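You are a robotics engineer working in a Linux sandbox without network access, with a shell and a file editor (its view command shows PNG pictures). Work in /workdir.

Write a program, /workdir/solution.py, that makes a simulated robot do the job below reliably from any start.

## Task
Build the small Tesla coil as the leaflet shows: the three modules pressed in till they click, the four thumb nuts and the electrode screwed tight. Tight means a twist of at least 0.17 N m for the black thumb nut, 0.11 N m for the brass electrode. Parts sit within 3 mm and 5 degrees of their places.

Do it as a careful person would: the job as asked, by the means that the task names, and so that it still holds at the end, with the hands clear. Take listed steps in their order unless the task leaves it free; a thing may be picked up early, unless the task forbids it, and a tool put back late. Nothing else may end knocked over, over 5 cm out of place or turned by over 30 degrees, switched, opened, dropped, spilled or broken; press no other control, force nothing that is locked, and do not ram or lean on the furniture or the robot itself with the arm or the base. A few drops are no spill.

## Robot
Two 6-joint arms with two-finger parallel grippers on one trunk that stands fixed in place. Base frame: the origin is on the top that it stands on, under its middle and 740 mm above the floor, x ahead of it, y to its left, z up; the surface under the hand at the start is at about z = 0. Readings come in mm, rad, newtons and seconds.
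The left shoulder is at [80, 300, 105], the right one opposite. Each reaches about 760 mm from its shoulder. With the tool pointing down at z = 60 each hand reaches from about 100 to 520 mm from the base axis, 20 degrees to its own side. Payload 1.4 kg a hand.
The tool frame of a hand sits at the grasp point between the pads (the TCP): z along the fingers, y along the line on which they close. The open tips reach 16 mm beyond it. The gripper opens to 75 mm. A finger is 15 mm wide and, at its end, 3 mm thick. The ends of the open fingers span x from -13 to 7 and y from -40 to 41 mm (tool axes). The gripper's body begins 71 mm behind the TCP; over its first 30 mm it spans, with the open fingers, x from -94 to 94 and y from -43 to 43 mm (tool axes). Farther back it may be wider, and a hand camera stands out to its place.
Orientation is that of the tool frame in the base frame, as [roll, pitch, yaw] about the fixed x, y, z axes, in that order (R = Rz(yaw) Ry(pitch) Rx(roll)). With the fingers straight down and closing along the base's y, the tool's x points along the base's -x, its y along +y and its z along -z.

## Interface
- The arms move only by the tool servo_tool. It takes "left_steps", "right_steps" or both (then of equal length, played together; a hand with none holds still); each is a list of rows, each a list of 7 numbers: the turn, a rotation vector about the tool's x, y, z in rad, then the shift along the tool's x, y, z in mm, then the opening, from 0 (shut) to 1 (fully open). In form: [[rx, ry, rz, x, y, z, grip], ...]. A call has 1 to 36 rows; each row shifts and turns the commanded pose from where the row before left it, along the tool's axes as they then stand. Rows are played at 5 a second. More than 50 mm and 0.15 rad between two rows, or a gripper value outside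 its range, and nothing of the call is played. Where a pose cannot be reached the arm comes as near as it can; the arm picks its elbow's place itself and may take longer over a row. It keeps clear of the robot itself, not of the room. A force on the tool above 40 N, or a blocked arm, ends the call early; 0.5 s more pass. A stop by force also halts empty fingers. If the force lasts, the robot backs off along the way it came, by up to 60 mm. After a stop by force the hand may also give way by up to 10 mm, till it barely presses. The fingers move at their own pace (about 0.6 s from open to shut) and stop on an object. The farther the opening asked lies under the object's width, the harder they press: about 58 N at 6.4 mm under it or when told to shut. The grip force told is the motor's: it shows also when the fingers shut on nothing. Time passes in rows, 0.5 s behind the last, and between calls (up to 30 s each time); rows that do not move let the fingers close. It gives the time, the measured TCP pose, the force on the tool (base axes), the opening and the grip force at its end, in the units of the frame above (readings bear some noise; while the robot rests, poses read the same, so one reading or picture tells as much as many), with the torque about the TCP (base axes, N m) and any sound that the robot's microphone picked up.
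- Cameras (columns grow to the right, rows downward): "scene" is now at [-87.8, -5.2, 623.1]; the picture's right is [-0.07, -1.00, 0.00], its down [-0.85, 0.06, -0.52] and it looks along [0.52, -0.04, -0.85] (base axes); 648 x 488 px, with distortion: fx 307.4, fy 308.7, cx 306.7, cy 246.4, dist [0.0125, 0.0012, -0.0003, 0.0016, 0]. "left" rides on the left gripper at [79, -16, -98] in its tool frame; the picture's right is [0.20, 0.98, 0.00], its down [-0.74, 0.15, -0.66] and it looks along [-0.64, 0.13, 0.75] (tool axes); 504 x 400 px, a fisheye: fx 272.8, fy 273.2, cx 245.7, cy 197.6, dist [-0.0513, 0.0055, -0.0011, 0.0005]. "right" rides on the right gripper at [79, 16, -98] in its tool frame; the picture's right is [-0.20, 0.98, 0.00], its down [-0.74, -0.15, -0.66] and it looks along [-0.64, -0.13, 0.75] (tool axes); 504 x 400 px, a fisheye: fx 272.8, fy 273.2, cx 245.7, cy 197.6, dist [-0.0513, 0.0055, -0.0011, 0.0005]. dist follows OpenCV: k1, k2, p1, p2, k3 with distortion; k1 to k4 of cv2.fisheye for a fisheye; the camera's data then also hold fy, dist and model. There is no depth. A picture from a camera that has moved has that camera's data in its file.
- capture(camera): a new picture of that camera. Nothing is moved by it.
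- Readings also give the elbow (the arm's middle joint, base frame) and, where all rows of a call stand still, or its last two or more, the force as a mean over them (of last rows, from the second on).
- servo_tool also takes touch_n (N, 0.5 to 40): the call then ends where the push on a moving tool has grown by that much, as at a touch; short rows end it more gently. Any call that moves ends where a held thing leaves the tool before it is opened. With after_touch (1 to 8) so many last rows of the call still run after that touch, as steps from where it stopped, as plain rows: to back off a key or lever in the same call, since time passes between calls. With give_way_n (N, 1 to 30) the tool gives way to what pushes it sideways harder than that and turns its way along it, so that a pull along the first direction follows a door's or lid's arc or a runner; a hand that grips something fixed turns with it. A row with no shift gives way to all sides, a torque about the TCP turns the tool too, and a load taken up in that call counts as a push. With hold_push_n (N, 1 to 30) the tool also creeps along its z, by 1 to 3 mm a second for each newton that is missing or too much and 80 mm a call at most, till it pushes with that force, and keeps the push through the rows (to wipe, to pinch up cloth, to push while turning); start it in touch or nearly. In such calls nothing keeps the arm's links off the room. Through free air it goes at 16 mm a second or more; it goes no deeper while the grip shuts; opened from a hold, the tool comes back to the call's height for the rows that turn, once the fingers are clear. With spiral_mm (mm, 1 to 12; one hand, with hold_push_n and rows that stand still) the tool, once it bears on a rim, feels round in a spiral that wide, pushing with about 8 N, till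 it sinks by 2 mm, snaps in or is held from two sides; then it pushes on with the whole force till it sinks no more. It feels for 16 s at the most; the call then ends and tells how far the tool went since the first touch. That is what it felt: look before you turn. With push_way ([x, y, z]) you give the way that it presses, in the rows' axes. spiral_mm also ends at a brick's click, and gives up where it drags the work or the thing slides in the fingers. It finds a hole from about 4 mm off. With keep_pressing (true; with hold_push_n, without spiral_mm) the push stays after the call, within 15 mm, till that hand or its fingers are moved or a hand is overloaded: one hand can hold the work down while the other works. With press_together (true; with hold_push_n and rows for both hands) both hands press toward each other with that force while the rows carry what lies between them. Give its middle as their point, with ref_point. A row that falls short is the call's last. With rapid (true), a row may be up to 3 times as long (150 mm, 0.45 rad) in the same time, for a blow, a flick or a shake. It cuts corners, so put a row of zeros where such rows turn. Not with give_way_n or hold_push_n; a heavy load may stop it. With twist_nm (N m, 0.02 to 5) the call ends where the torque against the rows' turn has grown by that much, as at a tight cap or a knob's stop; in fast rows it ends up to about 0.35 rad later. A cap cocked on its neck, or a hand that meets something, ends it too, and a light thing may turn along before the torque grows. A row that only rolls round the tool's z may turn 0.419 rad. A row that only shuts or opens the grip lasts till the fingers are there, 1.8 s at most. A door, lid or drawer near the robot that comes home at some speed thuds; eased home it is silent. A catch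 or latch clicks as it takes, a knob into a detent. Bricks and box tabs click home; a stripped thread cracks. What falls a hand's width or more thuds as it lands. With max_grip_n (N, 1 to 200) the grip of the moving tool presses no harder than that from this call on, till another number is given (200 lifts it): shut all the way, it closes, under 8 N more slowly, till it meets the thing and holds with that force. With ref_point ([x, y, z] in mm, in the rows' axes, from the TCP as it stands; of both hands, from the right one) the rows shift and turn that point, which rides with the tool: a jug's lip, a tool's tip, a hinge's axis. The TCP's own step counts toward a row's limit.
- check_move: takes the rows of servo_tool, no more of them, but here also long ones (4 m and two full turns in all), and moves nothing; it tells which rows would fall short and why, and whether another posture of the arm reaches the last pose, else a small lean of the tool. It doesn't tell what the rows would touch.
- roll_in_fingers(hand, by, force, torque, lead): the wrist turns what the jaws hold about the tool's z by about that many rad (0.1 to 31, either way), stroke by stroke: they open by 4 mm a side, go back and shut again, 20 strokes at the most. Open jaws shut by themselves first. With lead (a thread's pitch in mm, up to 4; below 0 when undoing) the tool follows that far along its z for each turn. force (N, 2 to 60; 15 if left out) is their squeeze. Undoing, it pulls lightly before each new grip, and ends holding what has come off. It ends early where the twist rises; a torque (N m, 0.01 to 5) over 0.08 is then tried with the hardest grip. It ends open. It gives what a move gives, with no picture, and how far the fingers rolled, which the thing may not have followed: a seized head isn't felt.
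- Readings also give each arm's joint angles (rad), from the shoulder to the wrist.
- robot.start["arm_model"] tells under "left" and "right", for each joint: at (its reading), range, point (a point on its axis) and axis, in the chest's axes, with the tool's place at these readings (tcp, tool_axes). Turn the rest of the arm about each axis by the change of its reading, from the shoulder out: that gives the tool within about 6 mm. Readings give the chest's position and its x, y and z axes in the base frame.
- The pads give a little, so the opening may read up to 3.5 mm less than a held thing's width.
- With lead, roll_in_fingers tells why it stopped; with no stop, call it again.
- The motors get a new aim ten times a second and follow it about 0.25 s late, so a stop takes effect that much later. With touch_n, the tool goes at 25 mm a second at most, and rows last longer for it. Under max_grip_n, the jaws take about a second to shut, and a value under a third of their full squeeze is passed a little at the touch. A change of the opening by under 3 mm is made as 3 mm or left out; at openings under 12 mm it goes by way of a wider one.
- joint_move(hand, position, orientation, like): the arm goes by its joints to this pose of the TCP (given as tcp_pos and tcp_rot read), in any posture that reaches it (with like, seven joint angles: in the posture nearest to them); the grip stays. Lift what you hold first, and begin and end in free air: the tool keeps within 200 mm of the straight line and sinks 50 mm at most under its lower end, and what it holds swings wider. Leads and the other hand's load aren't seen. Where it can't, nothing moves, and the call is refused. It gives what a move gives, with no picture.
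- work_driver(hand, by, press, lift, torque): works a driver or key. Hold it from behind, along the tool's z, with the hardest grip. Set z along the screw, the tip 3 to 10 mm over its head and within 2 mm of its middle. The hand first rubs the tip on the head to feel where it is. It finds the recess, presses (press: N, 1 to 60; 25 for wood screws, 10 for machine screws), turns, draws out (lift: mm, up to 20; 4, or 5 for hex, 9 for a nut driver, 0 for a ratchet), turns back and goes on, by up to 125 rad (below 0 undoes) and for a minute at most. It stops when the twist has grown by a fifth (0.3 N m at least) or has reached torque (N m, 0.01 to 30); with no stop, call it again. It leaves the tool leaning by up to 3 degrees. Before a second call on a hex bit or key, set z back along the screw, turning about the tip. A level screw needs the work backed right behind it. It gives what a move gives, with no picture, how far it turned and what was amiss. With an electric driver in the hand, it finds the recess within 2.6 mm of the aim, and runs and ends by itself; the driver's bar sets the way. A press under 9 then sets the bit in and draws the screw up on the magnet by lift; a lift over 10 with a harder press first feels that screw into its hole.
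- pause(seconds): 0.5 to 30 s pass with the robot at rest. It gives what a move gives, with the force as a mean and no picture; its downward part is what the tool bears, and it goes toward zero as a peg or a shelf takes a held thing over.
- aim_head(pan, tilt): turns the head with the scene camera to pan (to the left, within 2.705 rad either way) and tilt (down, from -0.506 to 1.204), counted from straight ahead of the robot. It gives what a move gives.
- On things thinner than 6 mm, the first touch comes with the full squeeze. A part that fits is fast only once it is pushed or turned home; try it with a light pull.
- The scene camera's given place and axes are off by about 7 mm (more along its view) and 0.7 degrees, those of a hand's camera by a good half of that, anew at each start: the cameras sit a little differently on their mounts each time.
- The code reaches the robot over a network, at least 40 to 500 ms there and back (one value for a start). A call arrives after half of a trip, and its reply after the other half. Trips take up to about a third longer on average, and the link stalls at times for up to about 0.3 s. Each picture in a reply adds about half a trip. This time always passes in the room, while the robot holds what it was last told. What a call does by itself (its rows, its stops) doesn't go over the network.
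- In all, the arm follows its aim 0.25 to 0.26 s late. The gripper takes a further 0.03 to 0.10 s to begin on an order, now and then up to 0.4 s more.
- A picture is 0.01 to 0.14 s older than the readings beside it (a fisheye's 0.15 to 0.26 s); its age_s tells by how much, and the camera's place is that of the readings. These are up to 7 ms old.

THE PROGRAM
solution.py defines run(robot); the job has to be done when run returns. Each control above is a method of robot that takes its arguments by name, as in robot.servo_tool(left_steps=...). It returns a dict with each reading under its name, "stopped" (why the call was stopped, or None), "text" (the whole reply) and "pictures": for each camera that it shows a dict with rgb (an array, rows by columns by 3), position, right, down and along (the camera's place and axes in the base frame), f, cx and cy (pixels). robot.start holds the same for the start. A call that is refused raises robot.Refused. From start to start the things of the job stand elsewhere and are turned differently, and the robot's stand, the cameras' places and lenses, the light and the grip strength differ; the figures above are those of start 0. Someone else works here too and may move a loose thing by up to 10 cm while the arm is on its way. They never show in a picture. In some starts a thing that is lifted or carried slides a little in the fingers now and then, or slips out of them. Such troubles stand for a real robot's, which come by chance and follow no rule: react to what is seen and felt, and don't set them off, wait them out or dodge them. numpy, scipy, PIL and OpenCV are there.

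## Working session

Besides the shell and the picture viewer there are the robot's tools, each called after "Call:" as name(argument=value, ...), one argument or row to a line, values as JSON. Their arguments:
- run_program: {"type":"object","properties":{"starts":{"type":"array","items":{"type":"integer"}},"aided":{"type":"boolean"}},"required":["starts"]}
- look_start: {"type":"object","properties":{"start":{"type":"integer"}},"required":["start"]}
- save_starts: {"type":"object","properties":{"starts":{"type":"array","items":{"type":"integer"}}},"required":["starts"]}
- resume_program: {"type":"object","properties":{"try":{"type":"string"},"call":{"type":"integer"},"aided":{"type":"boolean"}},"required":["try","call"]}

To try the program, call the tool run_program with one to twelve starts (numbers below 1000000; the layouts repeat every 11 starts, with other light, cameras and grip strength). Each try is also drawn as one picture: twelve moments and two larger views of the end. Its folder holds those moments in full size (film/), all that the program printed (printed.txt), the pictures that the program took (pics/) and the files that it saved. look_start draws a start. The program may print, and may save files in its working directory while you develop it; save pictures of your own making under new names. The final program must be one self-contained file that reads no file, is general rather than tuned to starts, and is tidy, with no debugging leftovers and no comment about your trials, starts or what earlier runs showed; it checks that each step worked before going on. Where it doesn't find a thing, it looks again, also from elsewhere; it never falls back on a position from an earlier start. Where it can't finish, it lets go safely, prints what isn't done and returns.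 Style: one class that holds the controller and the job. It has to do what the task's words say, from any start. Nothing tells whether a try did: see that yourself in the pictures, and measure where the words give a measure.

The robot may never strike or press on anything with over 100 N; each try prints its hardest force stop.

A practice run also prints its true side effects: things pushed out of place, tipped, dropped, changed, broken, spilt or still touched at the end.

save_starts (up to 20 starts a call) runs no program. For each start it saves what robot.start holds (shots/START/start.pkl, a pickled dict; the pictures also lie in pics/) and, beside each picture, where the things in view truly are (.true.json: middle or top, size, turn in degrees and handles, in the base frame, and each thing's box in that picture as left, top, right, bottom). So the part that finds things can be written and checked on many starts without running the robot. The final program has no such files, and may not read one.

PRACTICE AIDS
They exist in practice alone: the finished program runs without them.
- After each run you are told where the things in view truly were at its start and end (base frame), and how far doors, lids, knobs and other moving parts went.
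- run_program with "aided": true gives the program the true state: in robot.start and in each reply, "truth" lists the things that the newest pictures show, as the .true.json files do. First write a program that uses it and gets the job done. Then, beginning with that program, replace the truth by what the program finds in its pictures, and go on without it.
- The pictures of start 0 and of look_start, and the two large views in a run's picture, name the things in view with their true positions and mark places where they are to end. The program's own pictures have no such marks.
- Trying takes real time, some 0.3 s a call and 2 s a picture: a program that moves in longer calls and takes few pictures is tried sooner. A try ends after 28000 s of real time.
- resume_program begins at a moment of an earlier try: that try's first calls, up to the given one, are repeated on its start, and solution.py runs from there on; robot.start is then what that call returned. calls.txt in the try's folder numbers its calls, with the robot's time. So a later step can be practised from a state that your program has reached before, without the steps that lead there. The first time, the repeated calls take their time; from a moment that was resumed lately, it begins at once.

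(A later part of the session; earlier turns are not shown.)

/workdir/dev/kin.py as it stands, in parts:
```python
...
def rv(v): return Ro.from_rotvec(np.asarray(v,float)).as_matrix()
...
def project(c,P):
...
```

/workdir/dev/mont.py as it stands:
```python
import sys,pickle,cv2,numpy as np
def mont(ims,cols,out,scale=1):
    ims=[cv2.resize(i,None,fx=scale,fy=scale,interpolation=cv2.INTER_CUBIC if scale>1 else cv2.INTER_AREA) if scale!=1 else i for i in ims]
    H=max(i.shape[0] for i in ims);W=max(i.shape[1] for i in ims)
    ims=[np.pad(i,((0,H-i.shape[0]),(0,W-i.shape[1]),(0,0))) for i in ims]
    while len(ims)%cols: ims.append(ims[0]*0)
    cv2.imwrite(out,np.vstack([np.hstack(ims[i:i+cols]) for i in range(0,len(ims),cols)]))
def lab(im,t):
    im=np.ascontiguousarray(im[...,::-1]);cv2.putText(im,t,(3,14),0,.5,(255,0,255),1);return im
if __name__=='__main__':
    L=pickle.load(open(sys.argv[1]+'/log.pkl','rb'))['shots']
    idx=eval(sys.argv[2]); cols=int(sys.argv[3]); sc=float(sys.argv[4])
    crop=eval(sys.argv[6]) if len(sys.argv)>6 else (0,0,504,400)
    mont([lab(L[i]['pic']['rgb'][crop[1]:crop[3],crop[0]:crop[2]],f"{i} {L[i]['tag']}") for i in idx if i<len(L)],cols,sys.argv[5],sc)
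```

View /workdir/v/a.png

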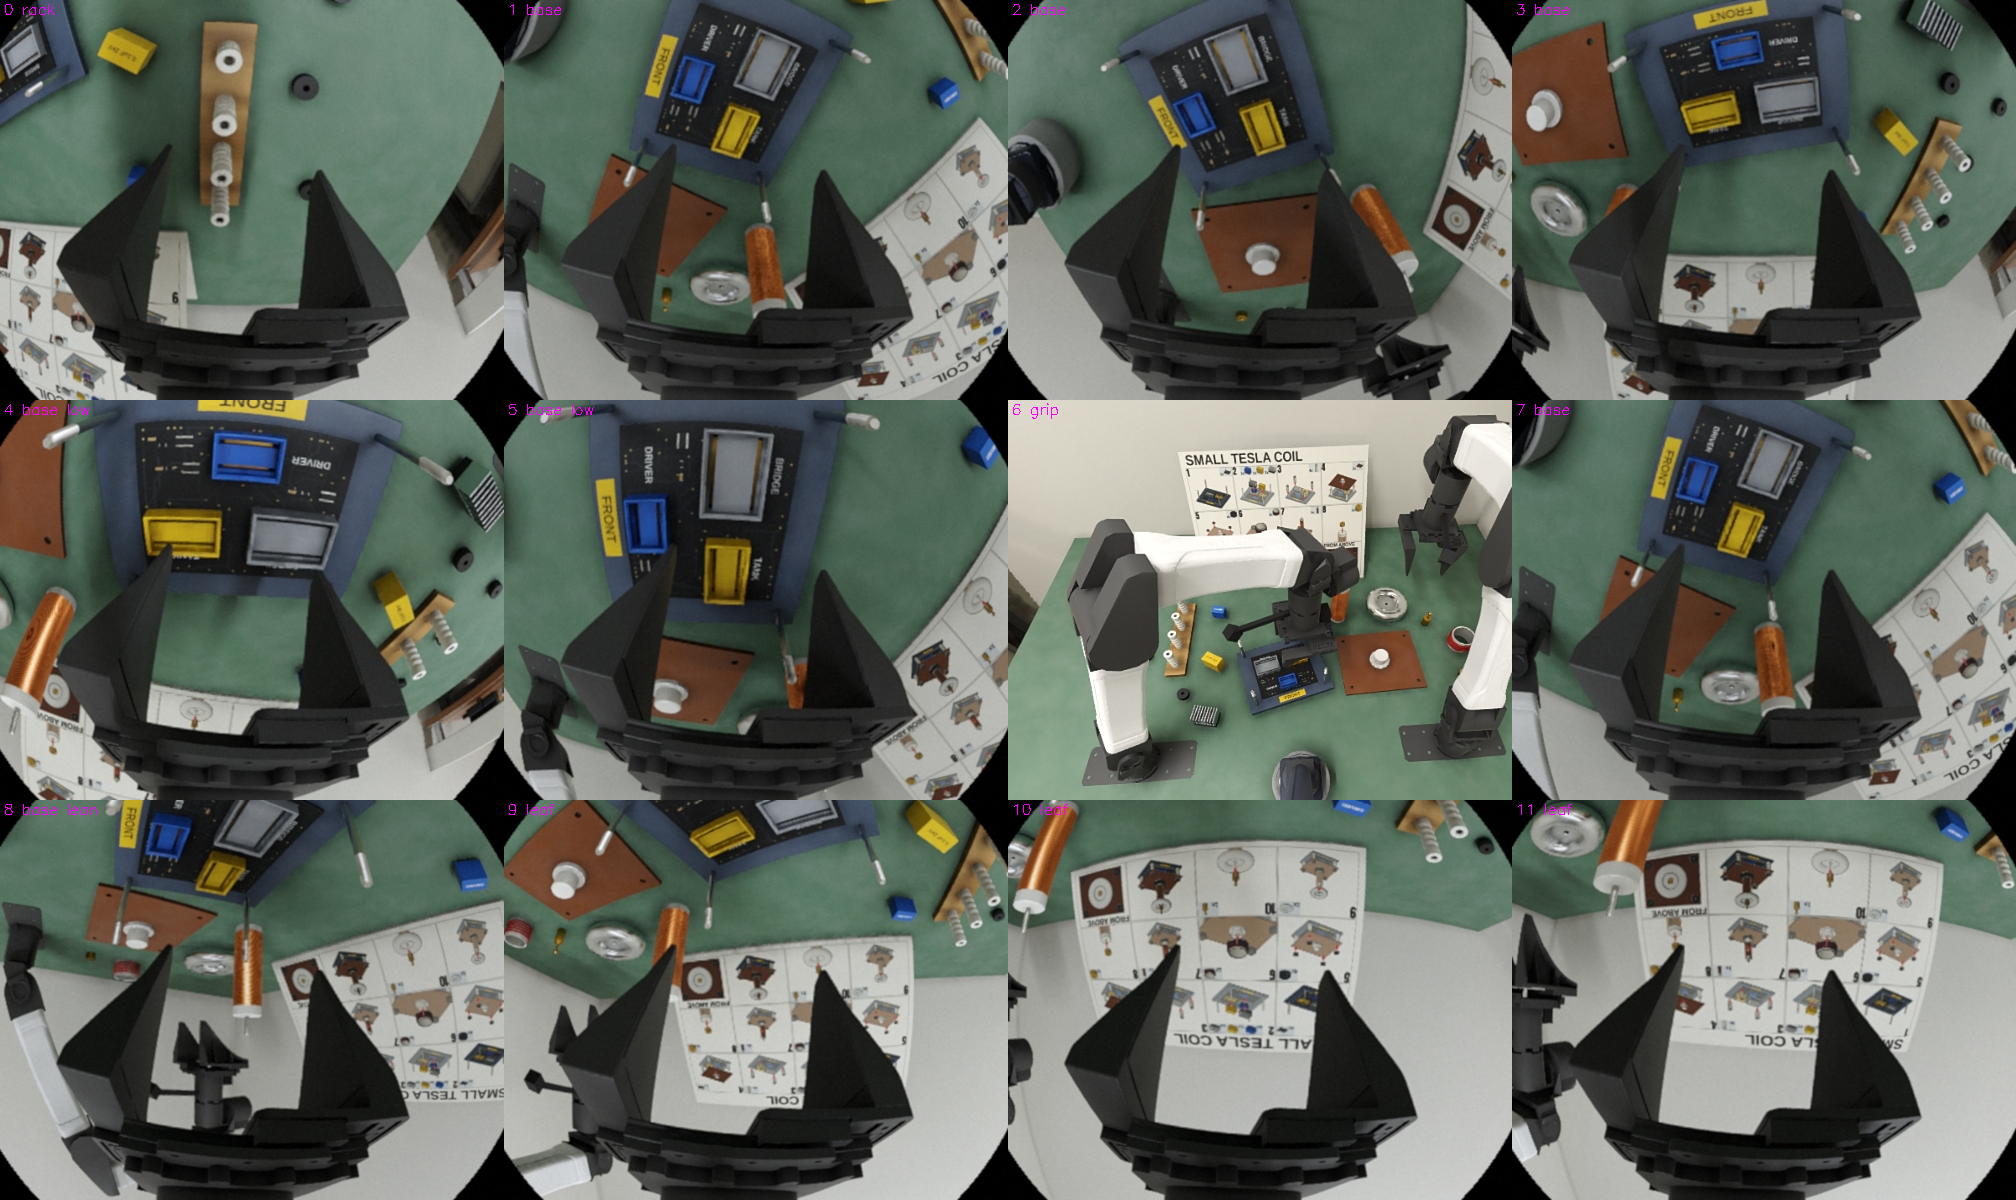

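View /workdir/v/b.png

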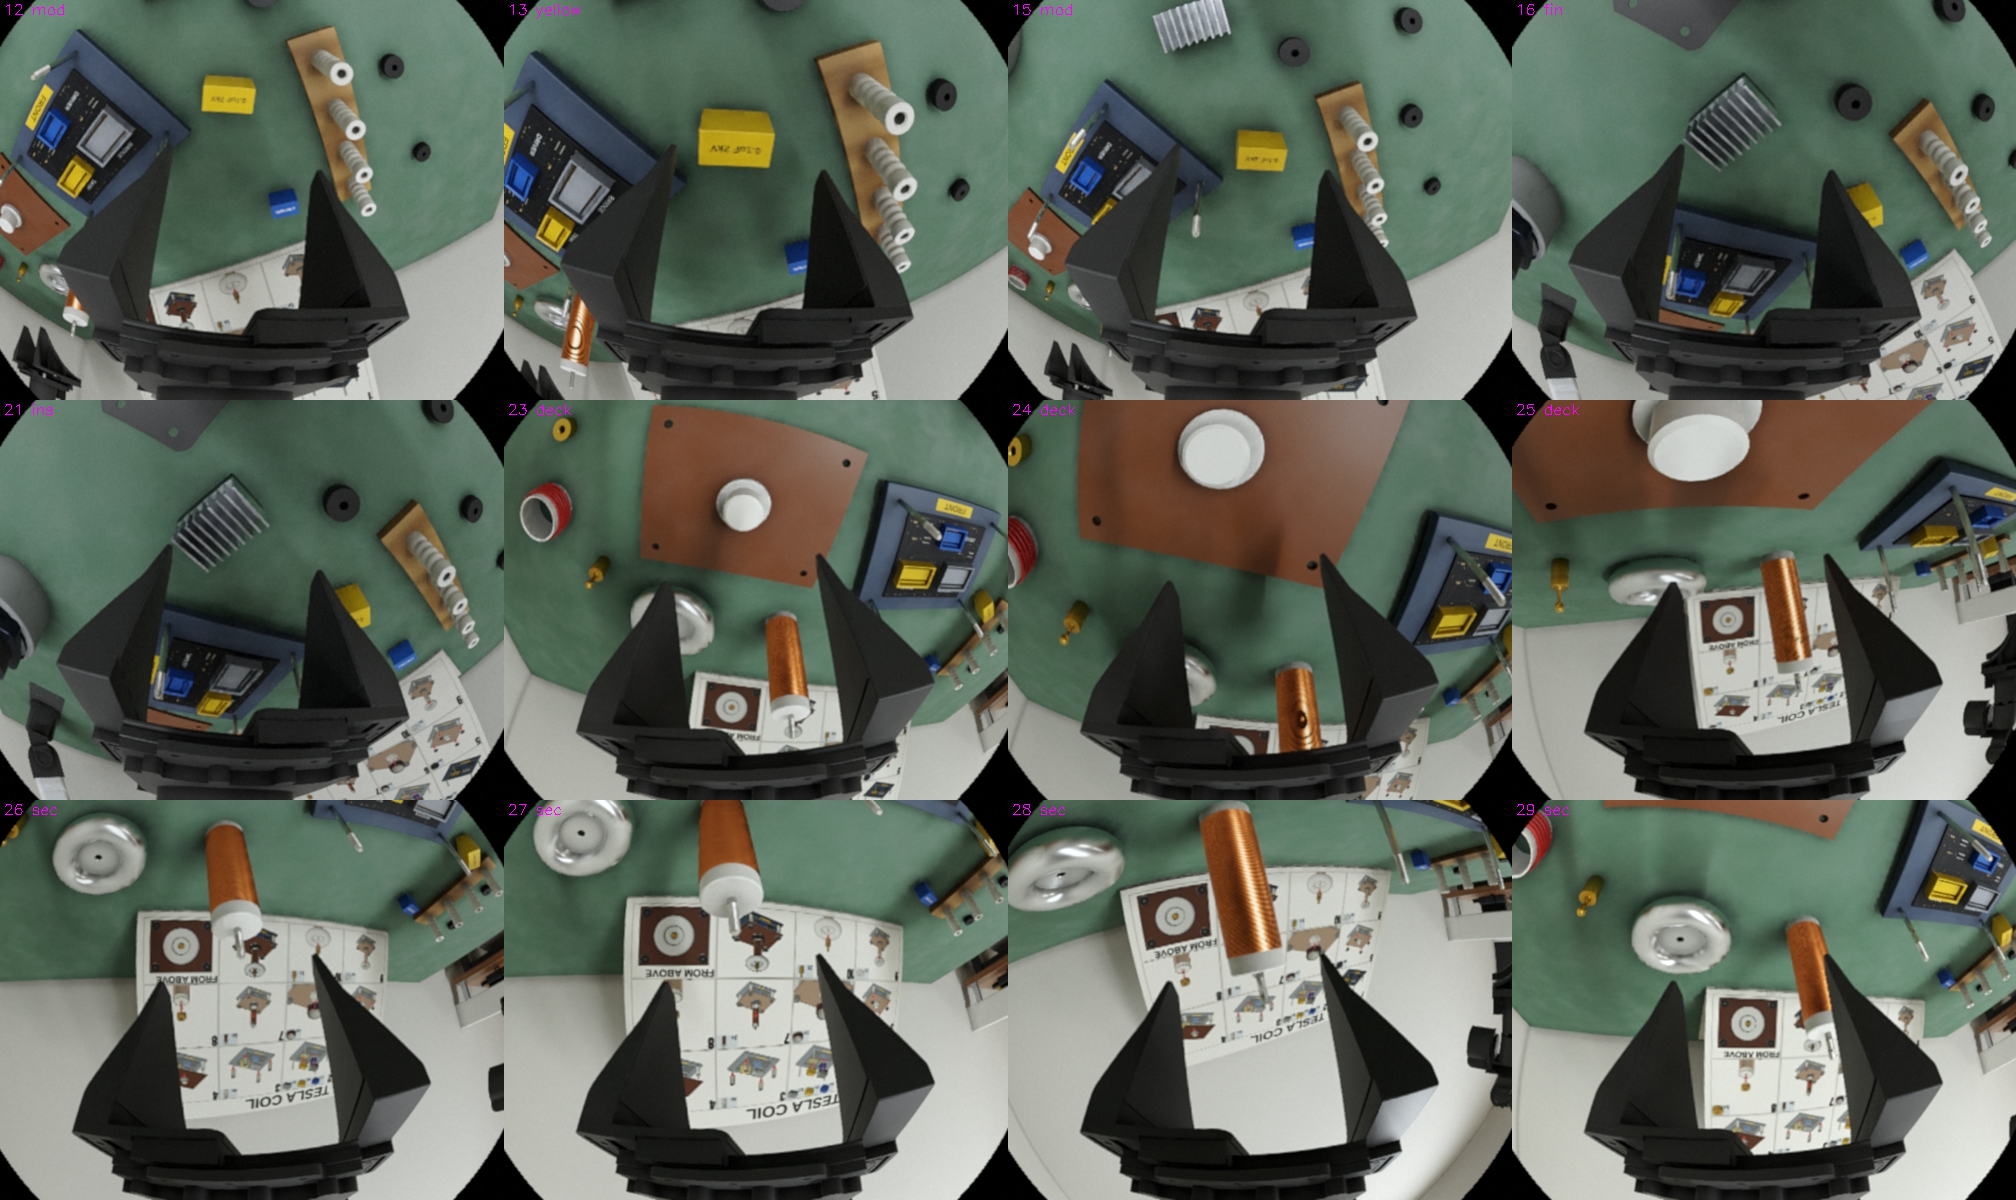

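View /workdir/v/c.png

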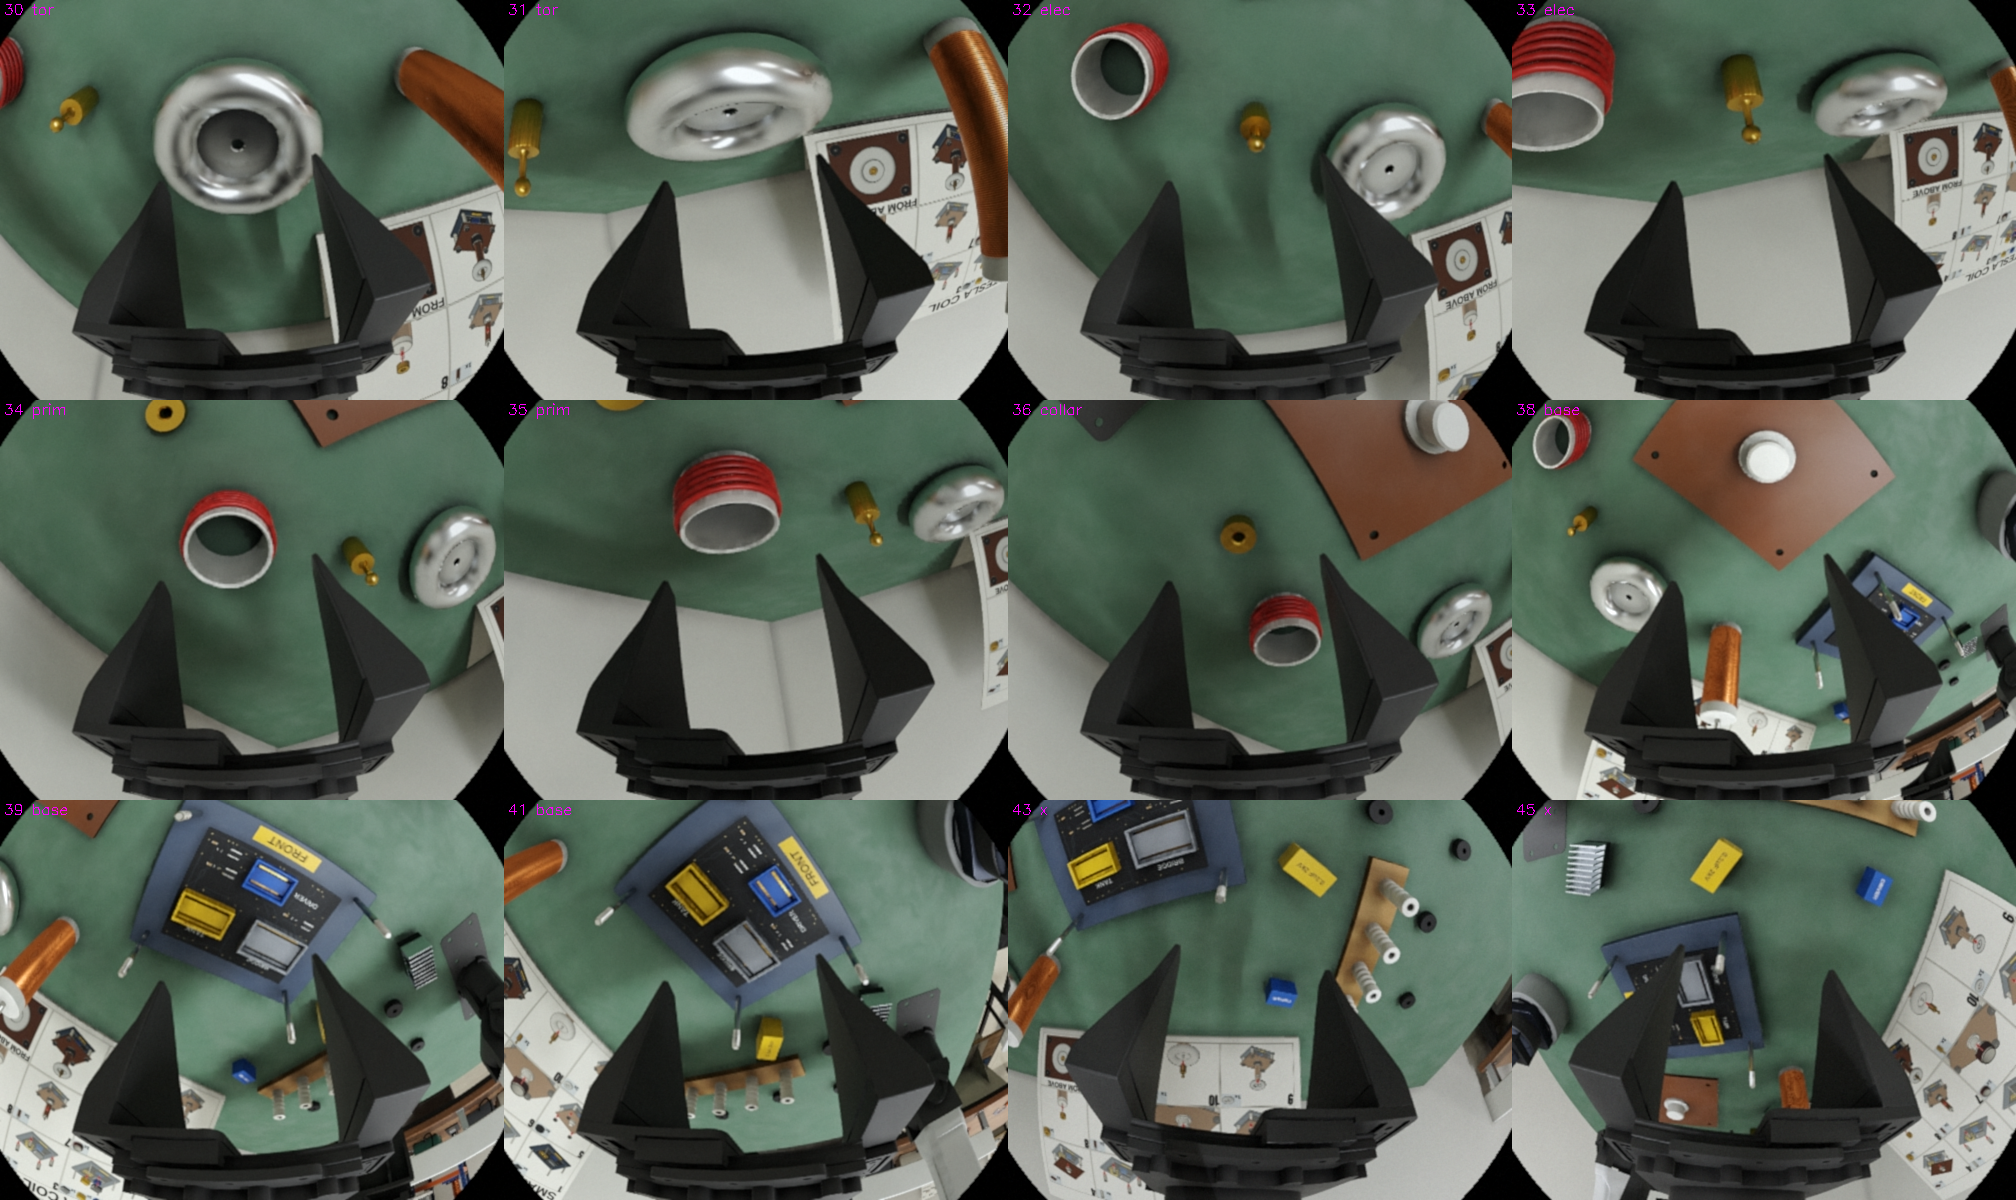

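```bash
cd /workdir; python3 dev/mont.py runs/003_start0 "[44,46]" 2 1.6 v/a.png; python3 - <<'EOF'
import sys; sys.path.insert(0,'dev')
from mont import *
L=pickle.load(open('runs/003_start0/log.pkl','rb'))['shots']
g=lambda i,x0,y0,x1,y1,s: cv2.resize(L[i]['pic']['rgb'][y0:y1,x0:x1,::-1],None,fx=s,fy=s,interpolation=cv2.INTER_CUBIC)
mont([g(4,30,0,470,210,3.5),g(5,30,0,470,210,3.5)],1,'v/b.png')
EOF
```

```text
(no output)
```

View /workdir/v/a.png

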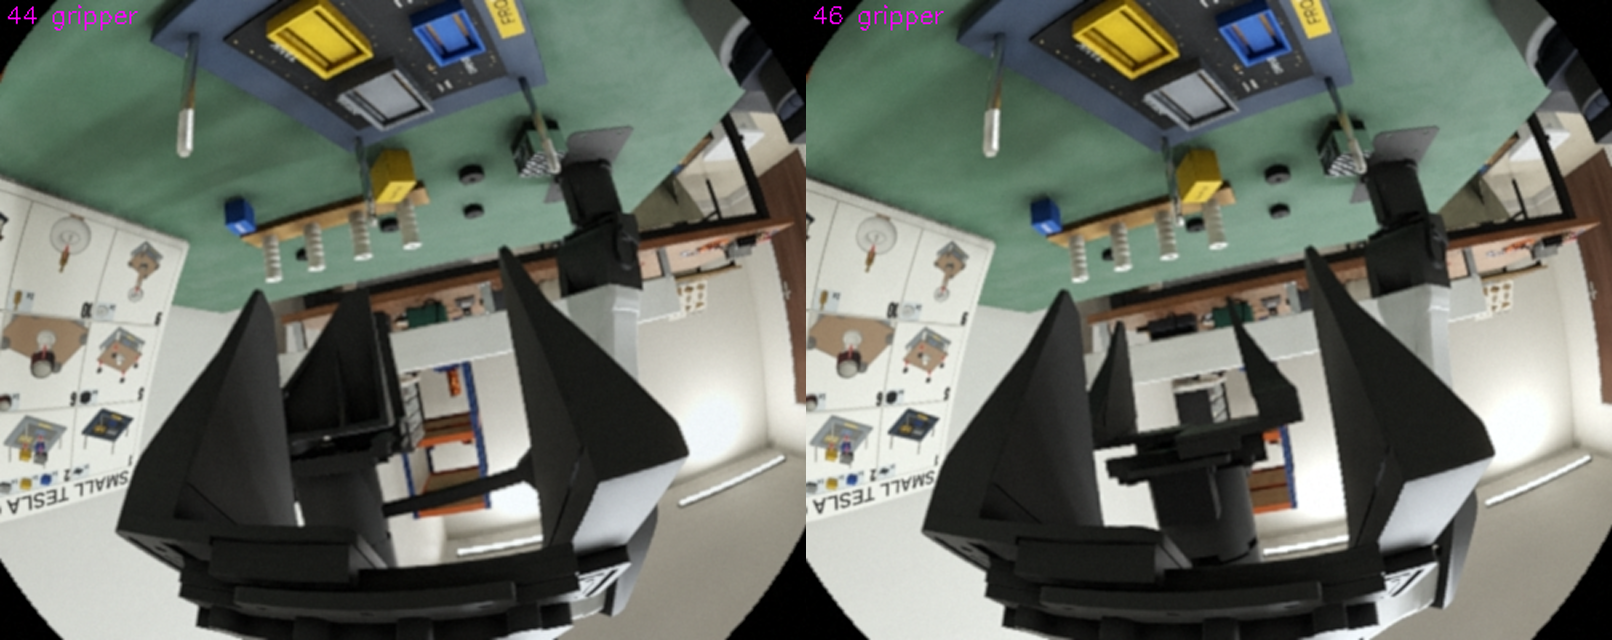

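View /workdir/v/b.png

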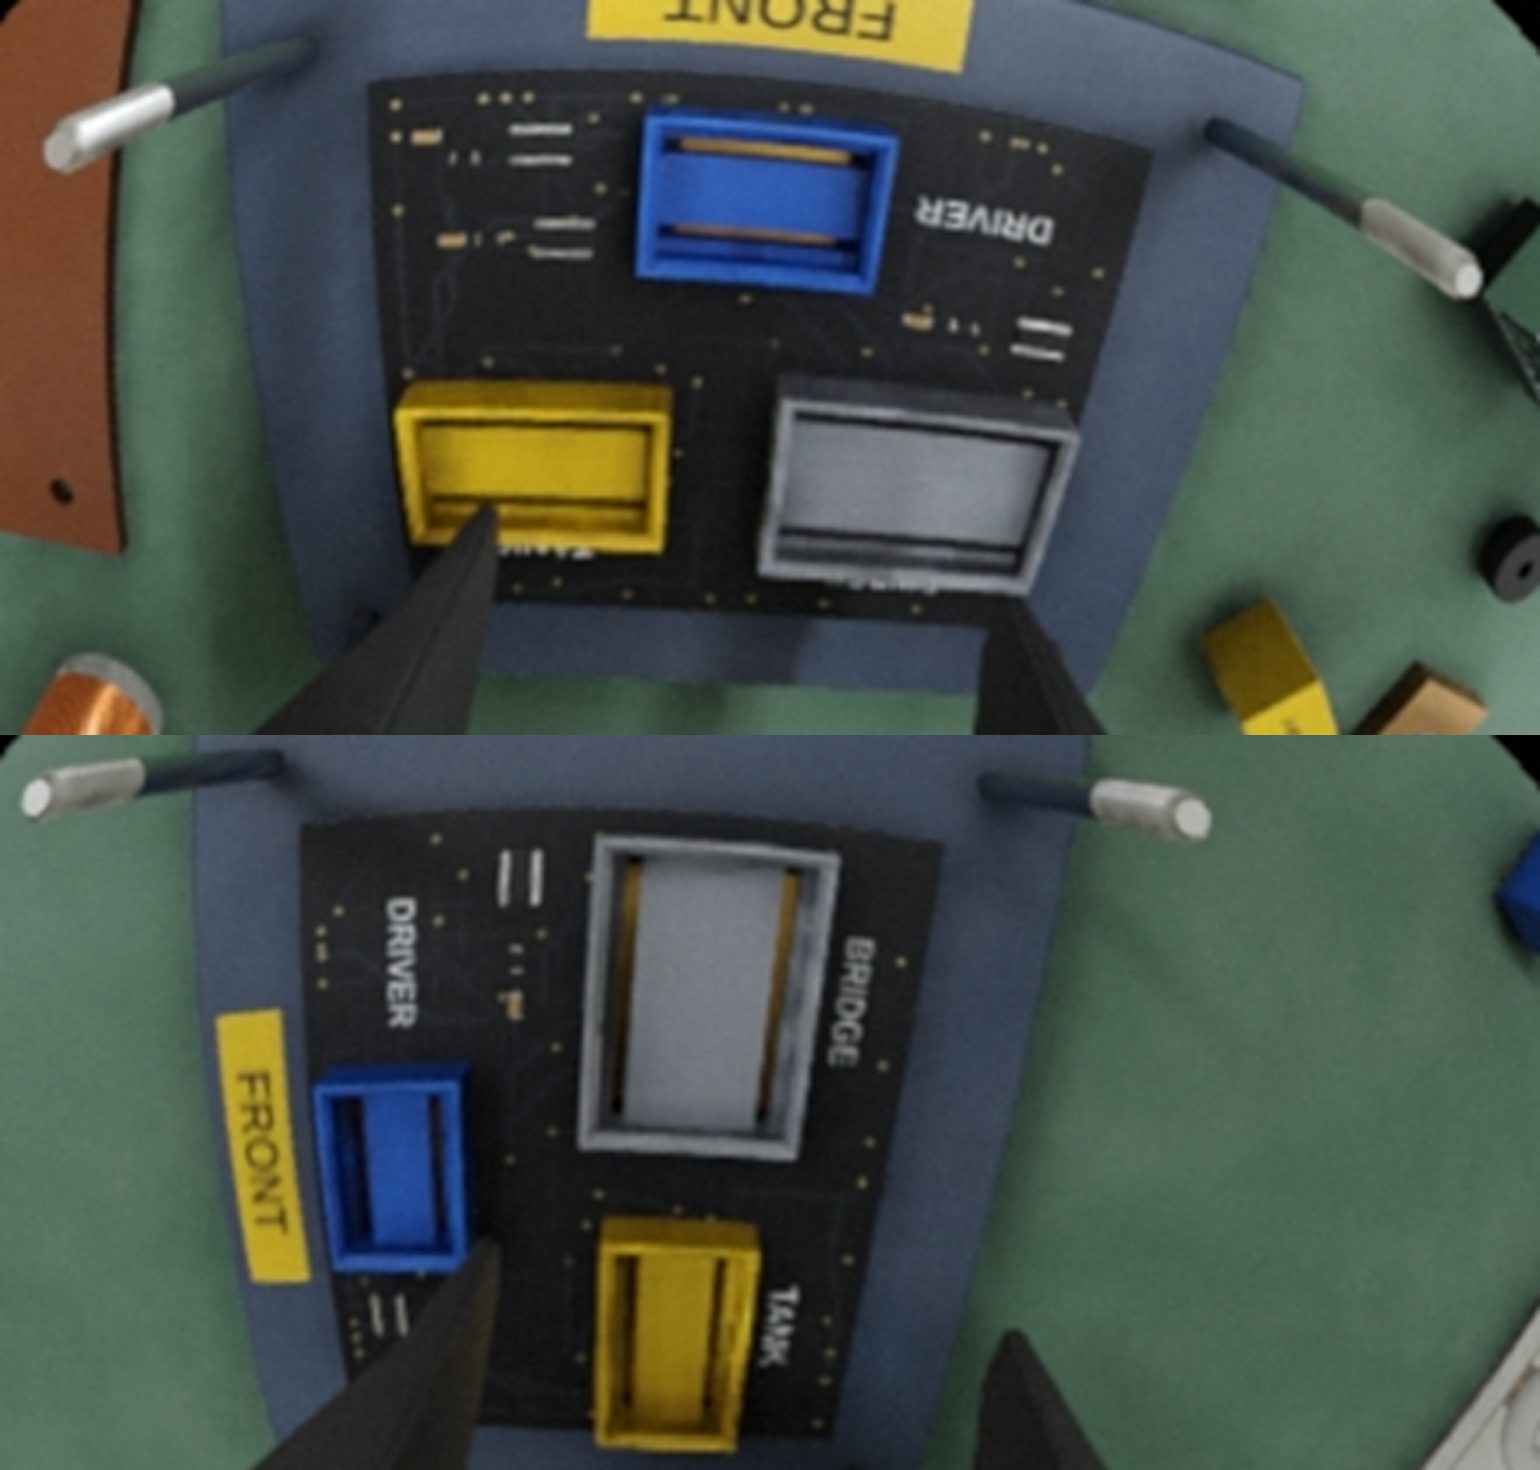

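```bash
cd /workdir; cat > /tmp/a.py <<'EOF'
import sys; sys.path.insert(0,'/workdir/dev')
from kin import *
import pickle
from scipy.optimize import least_squares
L=pickle.load(open('runs/003_start0/log.pkl','rb'))['shots']
names='px py pz rx ry tz pcx pcy0 pcy1 sz gx0 gx1 gy0 gy1 yx0 yx1 yy0 yy1 bx0 bx1 by0 by1 lx ly0 ly1'.split()
x0=[90,75,10,76,61,81,60,-50,50,22,-55,-5,0,35,10,55,0,28,-17,17,-45,-20,28,-72,-56]
def pts(v):
    g=dict(zip(names,v));globals().update(g);pz_=pz
    A=[((pcx,pcy0,pz+1),(370,83)),((-pcx,pcy0,pz+1),(1153,152)),((rx,-ry,pz),(305,45)),((-rx,-ry,pz),(1215,130)),((rx,-ry,81),(63,152)),((-rx,-ry,81),(1465,280)),((-90,-75,pz),(1303,80)),
    ((bx1,by0,sz),(648,115)),((bx0,by0,sz),(897,136)),((bx0,by1,sz),(873,293)),((bx1,by1,sz),(637,275)),
    ((yx1,yy0,sz),(395,408)),((yx0,yy0,sz),(670,415)),((yx0,yy1,sz),(662,551)),((yx1,yy1,sz),(412,545)),
    ((gx1,gy0,sz),(783,397)),((gx0,gy0,sz),(1079,430)),((gx0,gy1,sz),(1030,593)),((gx1,gy1,sz),(760,575)),((lx,ly1,pz),(588,38)),((-lx,ly1,pz),(962,72))]
    B=[((-pcx,pcy0,pz+1),(302,827)),((-pcx,pcy1,pz+1),(943,845)),((pcx,pcy1,pz+1),(835,1440)),((-rx,-ry,pz),(272,763)),((-rx,ry,pz),(988,785)),((-rx,-ry,81),(37,800)),((-rx,ry,81),(1191,818)),
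    ((gx0,gy0,sz),(597,835)),((gx0,gy1,sz),(839,857)),((gx1,gy1,sz),(796,1158)),((gx1,gy0,sz),(580,1146)),
    ((bx0,by0,sz),(316,1085)),((bx0,by1,sz),(463,1083)),((bx1,by1,sz),(468,1270)),((bx1,by0,sz),(333,1270)),
    ((yx0,yy0,sz),(600,1245)),((yx0,yy1,sz),(760,1255)),((yx1,yy1,sz),(735,1449)),((yx1,yy0,sz),(597,1446)),
    ((-lx,ly0,pz),(217,1017)),((-lx,ly1,pz),(280,1010)),((lx,ly1,pz),(309,1280)),((lx,ly0,pz),(252,1281))]
    return A,[(p,(u[0],u[1]-735)) for p,u in B]
Rb=rv([0,0,np.radians(-75)]);tb=np.array([231,28,0])
def cam(c,d):
    c=dict(c);R=rv(d[3:]);c['position']=c['position']+d[:3]
    for k in('right','down','along'):c[k]=R@c[k]
    return c
def res(x):
    o=[(x[12:]-x0)*0.01]
    for k,(S,i) in enumerate(zip(pts(x[12:]),(4,5))):
        P=np.array([s[0] for s in S])@Rb.T+tb;U=(np.array([s[1] for s in S])+.5)/3.5-.5+[30,0]
        o.append((project(cam(L[i]['pic'],x[6*k:6*k+6]),P)-U).ravel())
    return np.concatenate(o)
r=least_squares(res,np.r_[np.zeros(12),x0])
print(np.round(r.x[:12].reshape(2,6)*[1,1,1,57.3,57.3,57.3],1),r.fun.std());print(dict(zip(names,np.round(r.x[12:],1).tolist())))
EOF
python3 /tmp/a.py; python3 - <<'EOF'
import sys; sys.path.insert(0,'/workdir/dev')
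from mont import *
L=pickle.load(open('/workdir/runs/003_start0/log.pkl','rb'))['shots']
g=lambda i,x,y,w,s: cv2.resize(L[i]['pic']['rgb'][max(0,y-w):y+w,x-w:x+w,::-1],None,fx=s,fy=s,interpolation=cv2.INTER_CUBIC)
mont([g(31,225,100,110,1.8),g(30,238,135,100,2),g(33,232,100,50,4),g(35,222,103,66,3),g(25,185,50,66,3),g(27,228,90,66,3),g(13,385,110,50,4),g(16,222,120,66,3),g(16,341,103,33,6),g(36,230,134,33,6),g(14,240,100,66,3),g(24,212,66,66,3)],4,'/workdir/v/a.png')
EOF
```

```text
[[-4.5  5.1 -5.9  4.1 -2.6 -6.3]
 [11.5 -2.7  4.4  3.1 -3.3 -6. ]] 0.37137243768804584
{'px': 90.0, 'py': 75.0, 'pz': 13.0, 'rx': 74.5, 'ry': 59.6, 'tz': 81.0, 'pcx': 62.8, 'pcy0': -52.4, 'pcy1': 53.2, 'sz': 25.7, 'gx0': -58.4, 'gx1': -6.3, 'gy0': -1.6, 'gy1': 34.5, 'yx0': 12.0, 'yx1': 57.8, 'yy0': 2.5, 'yy1': 30.5, 'bx0': -17.6, 'bx1': 18.0, 'by0': -47.2, 'by1': -21.3, 'lx': 28.4, 'ly0': -71.4, 'ly1': -58.1}
```

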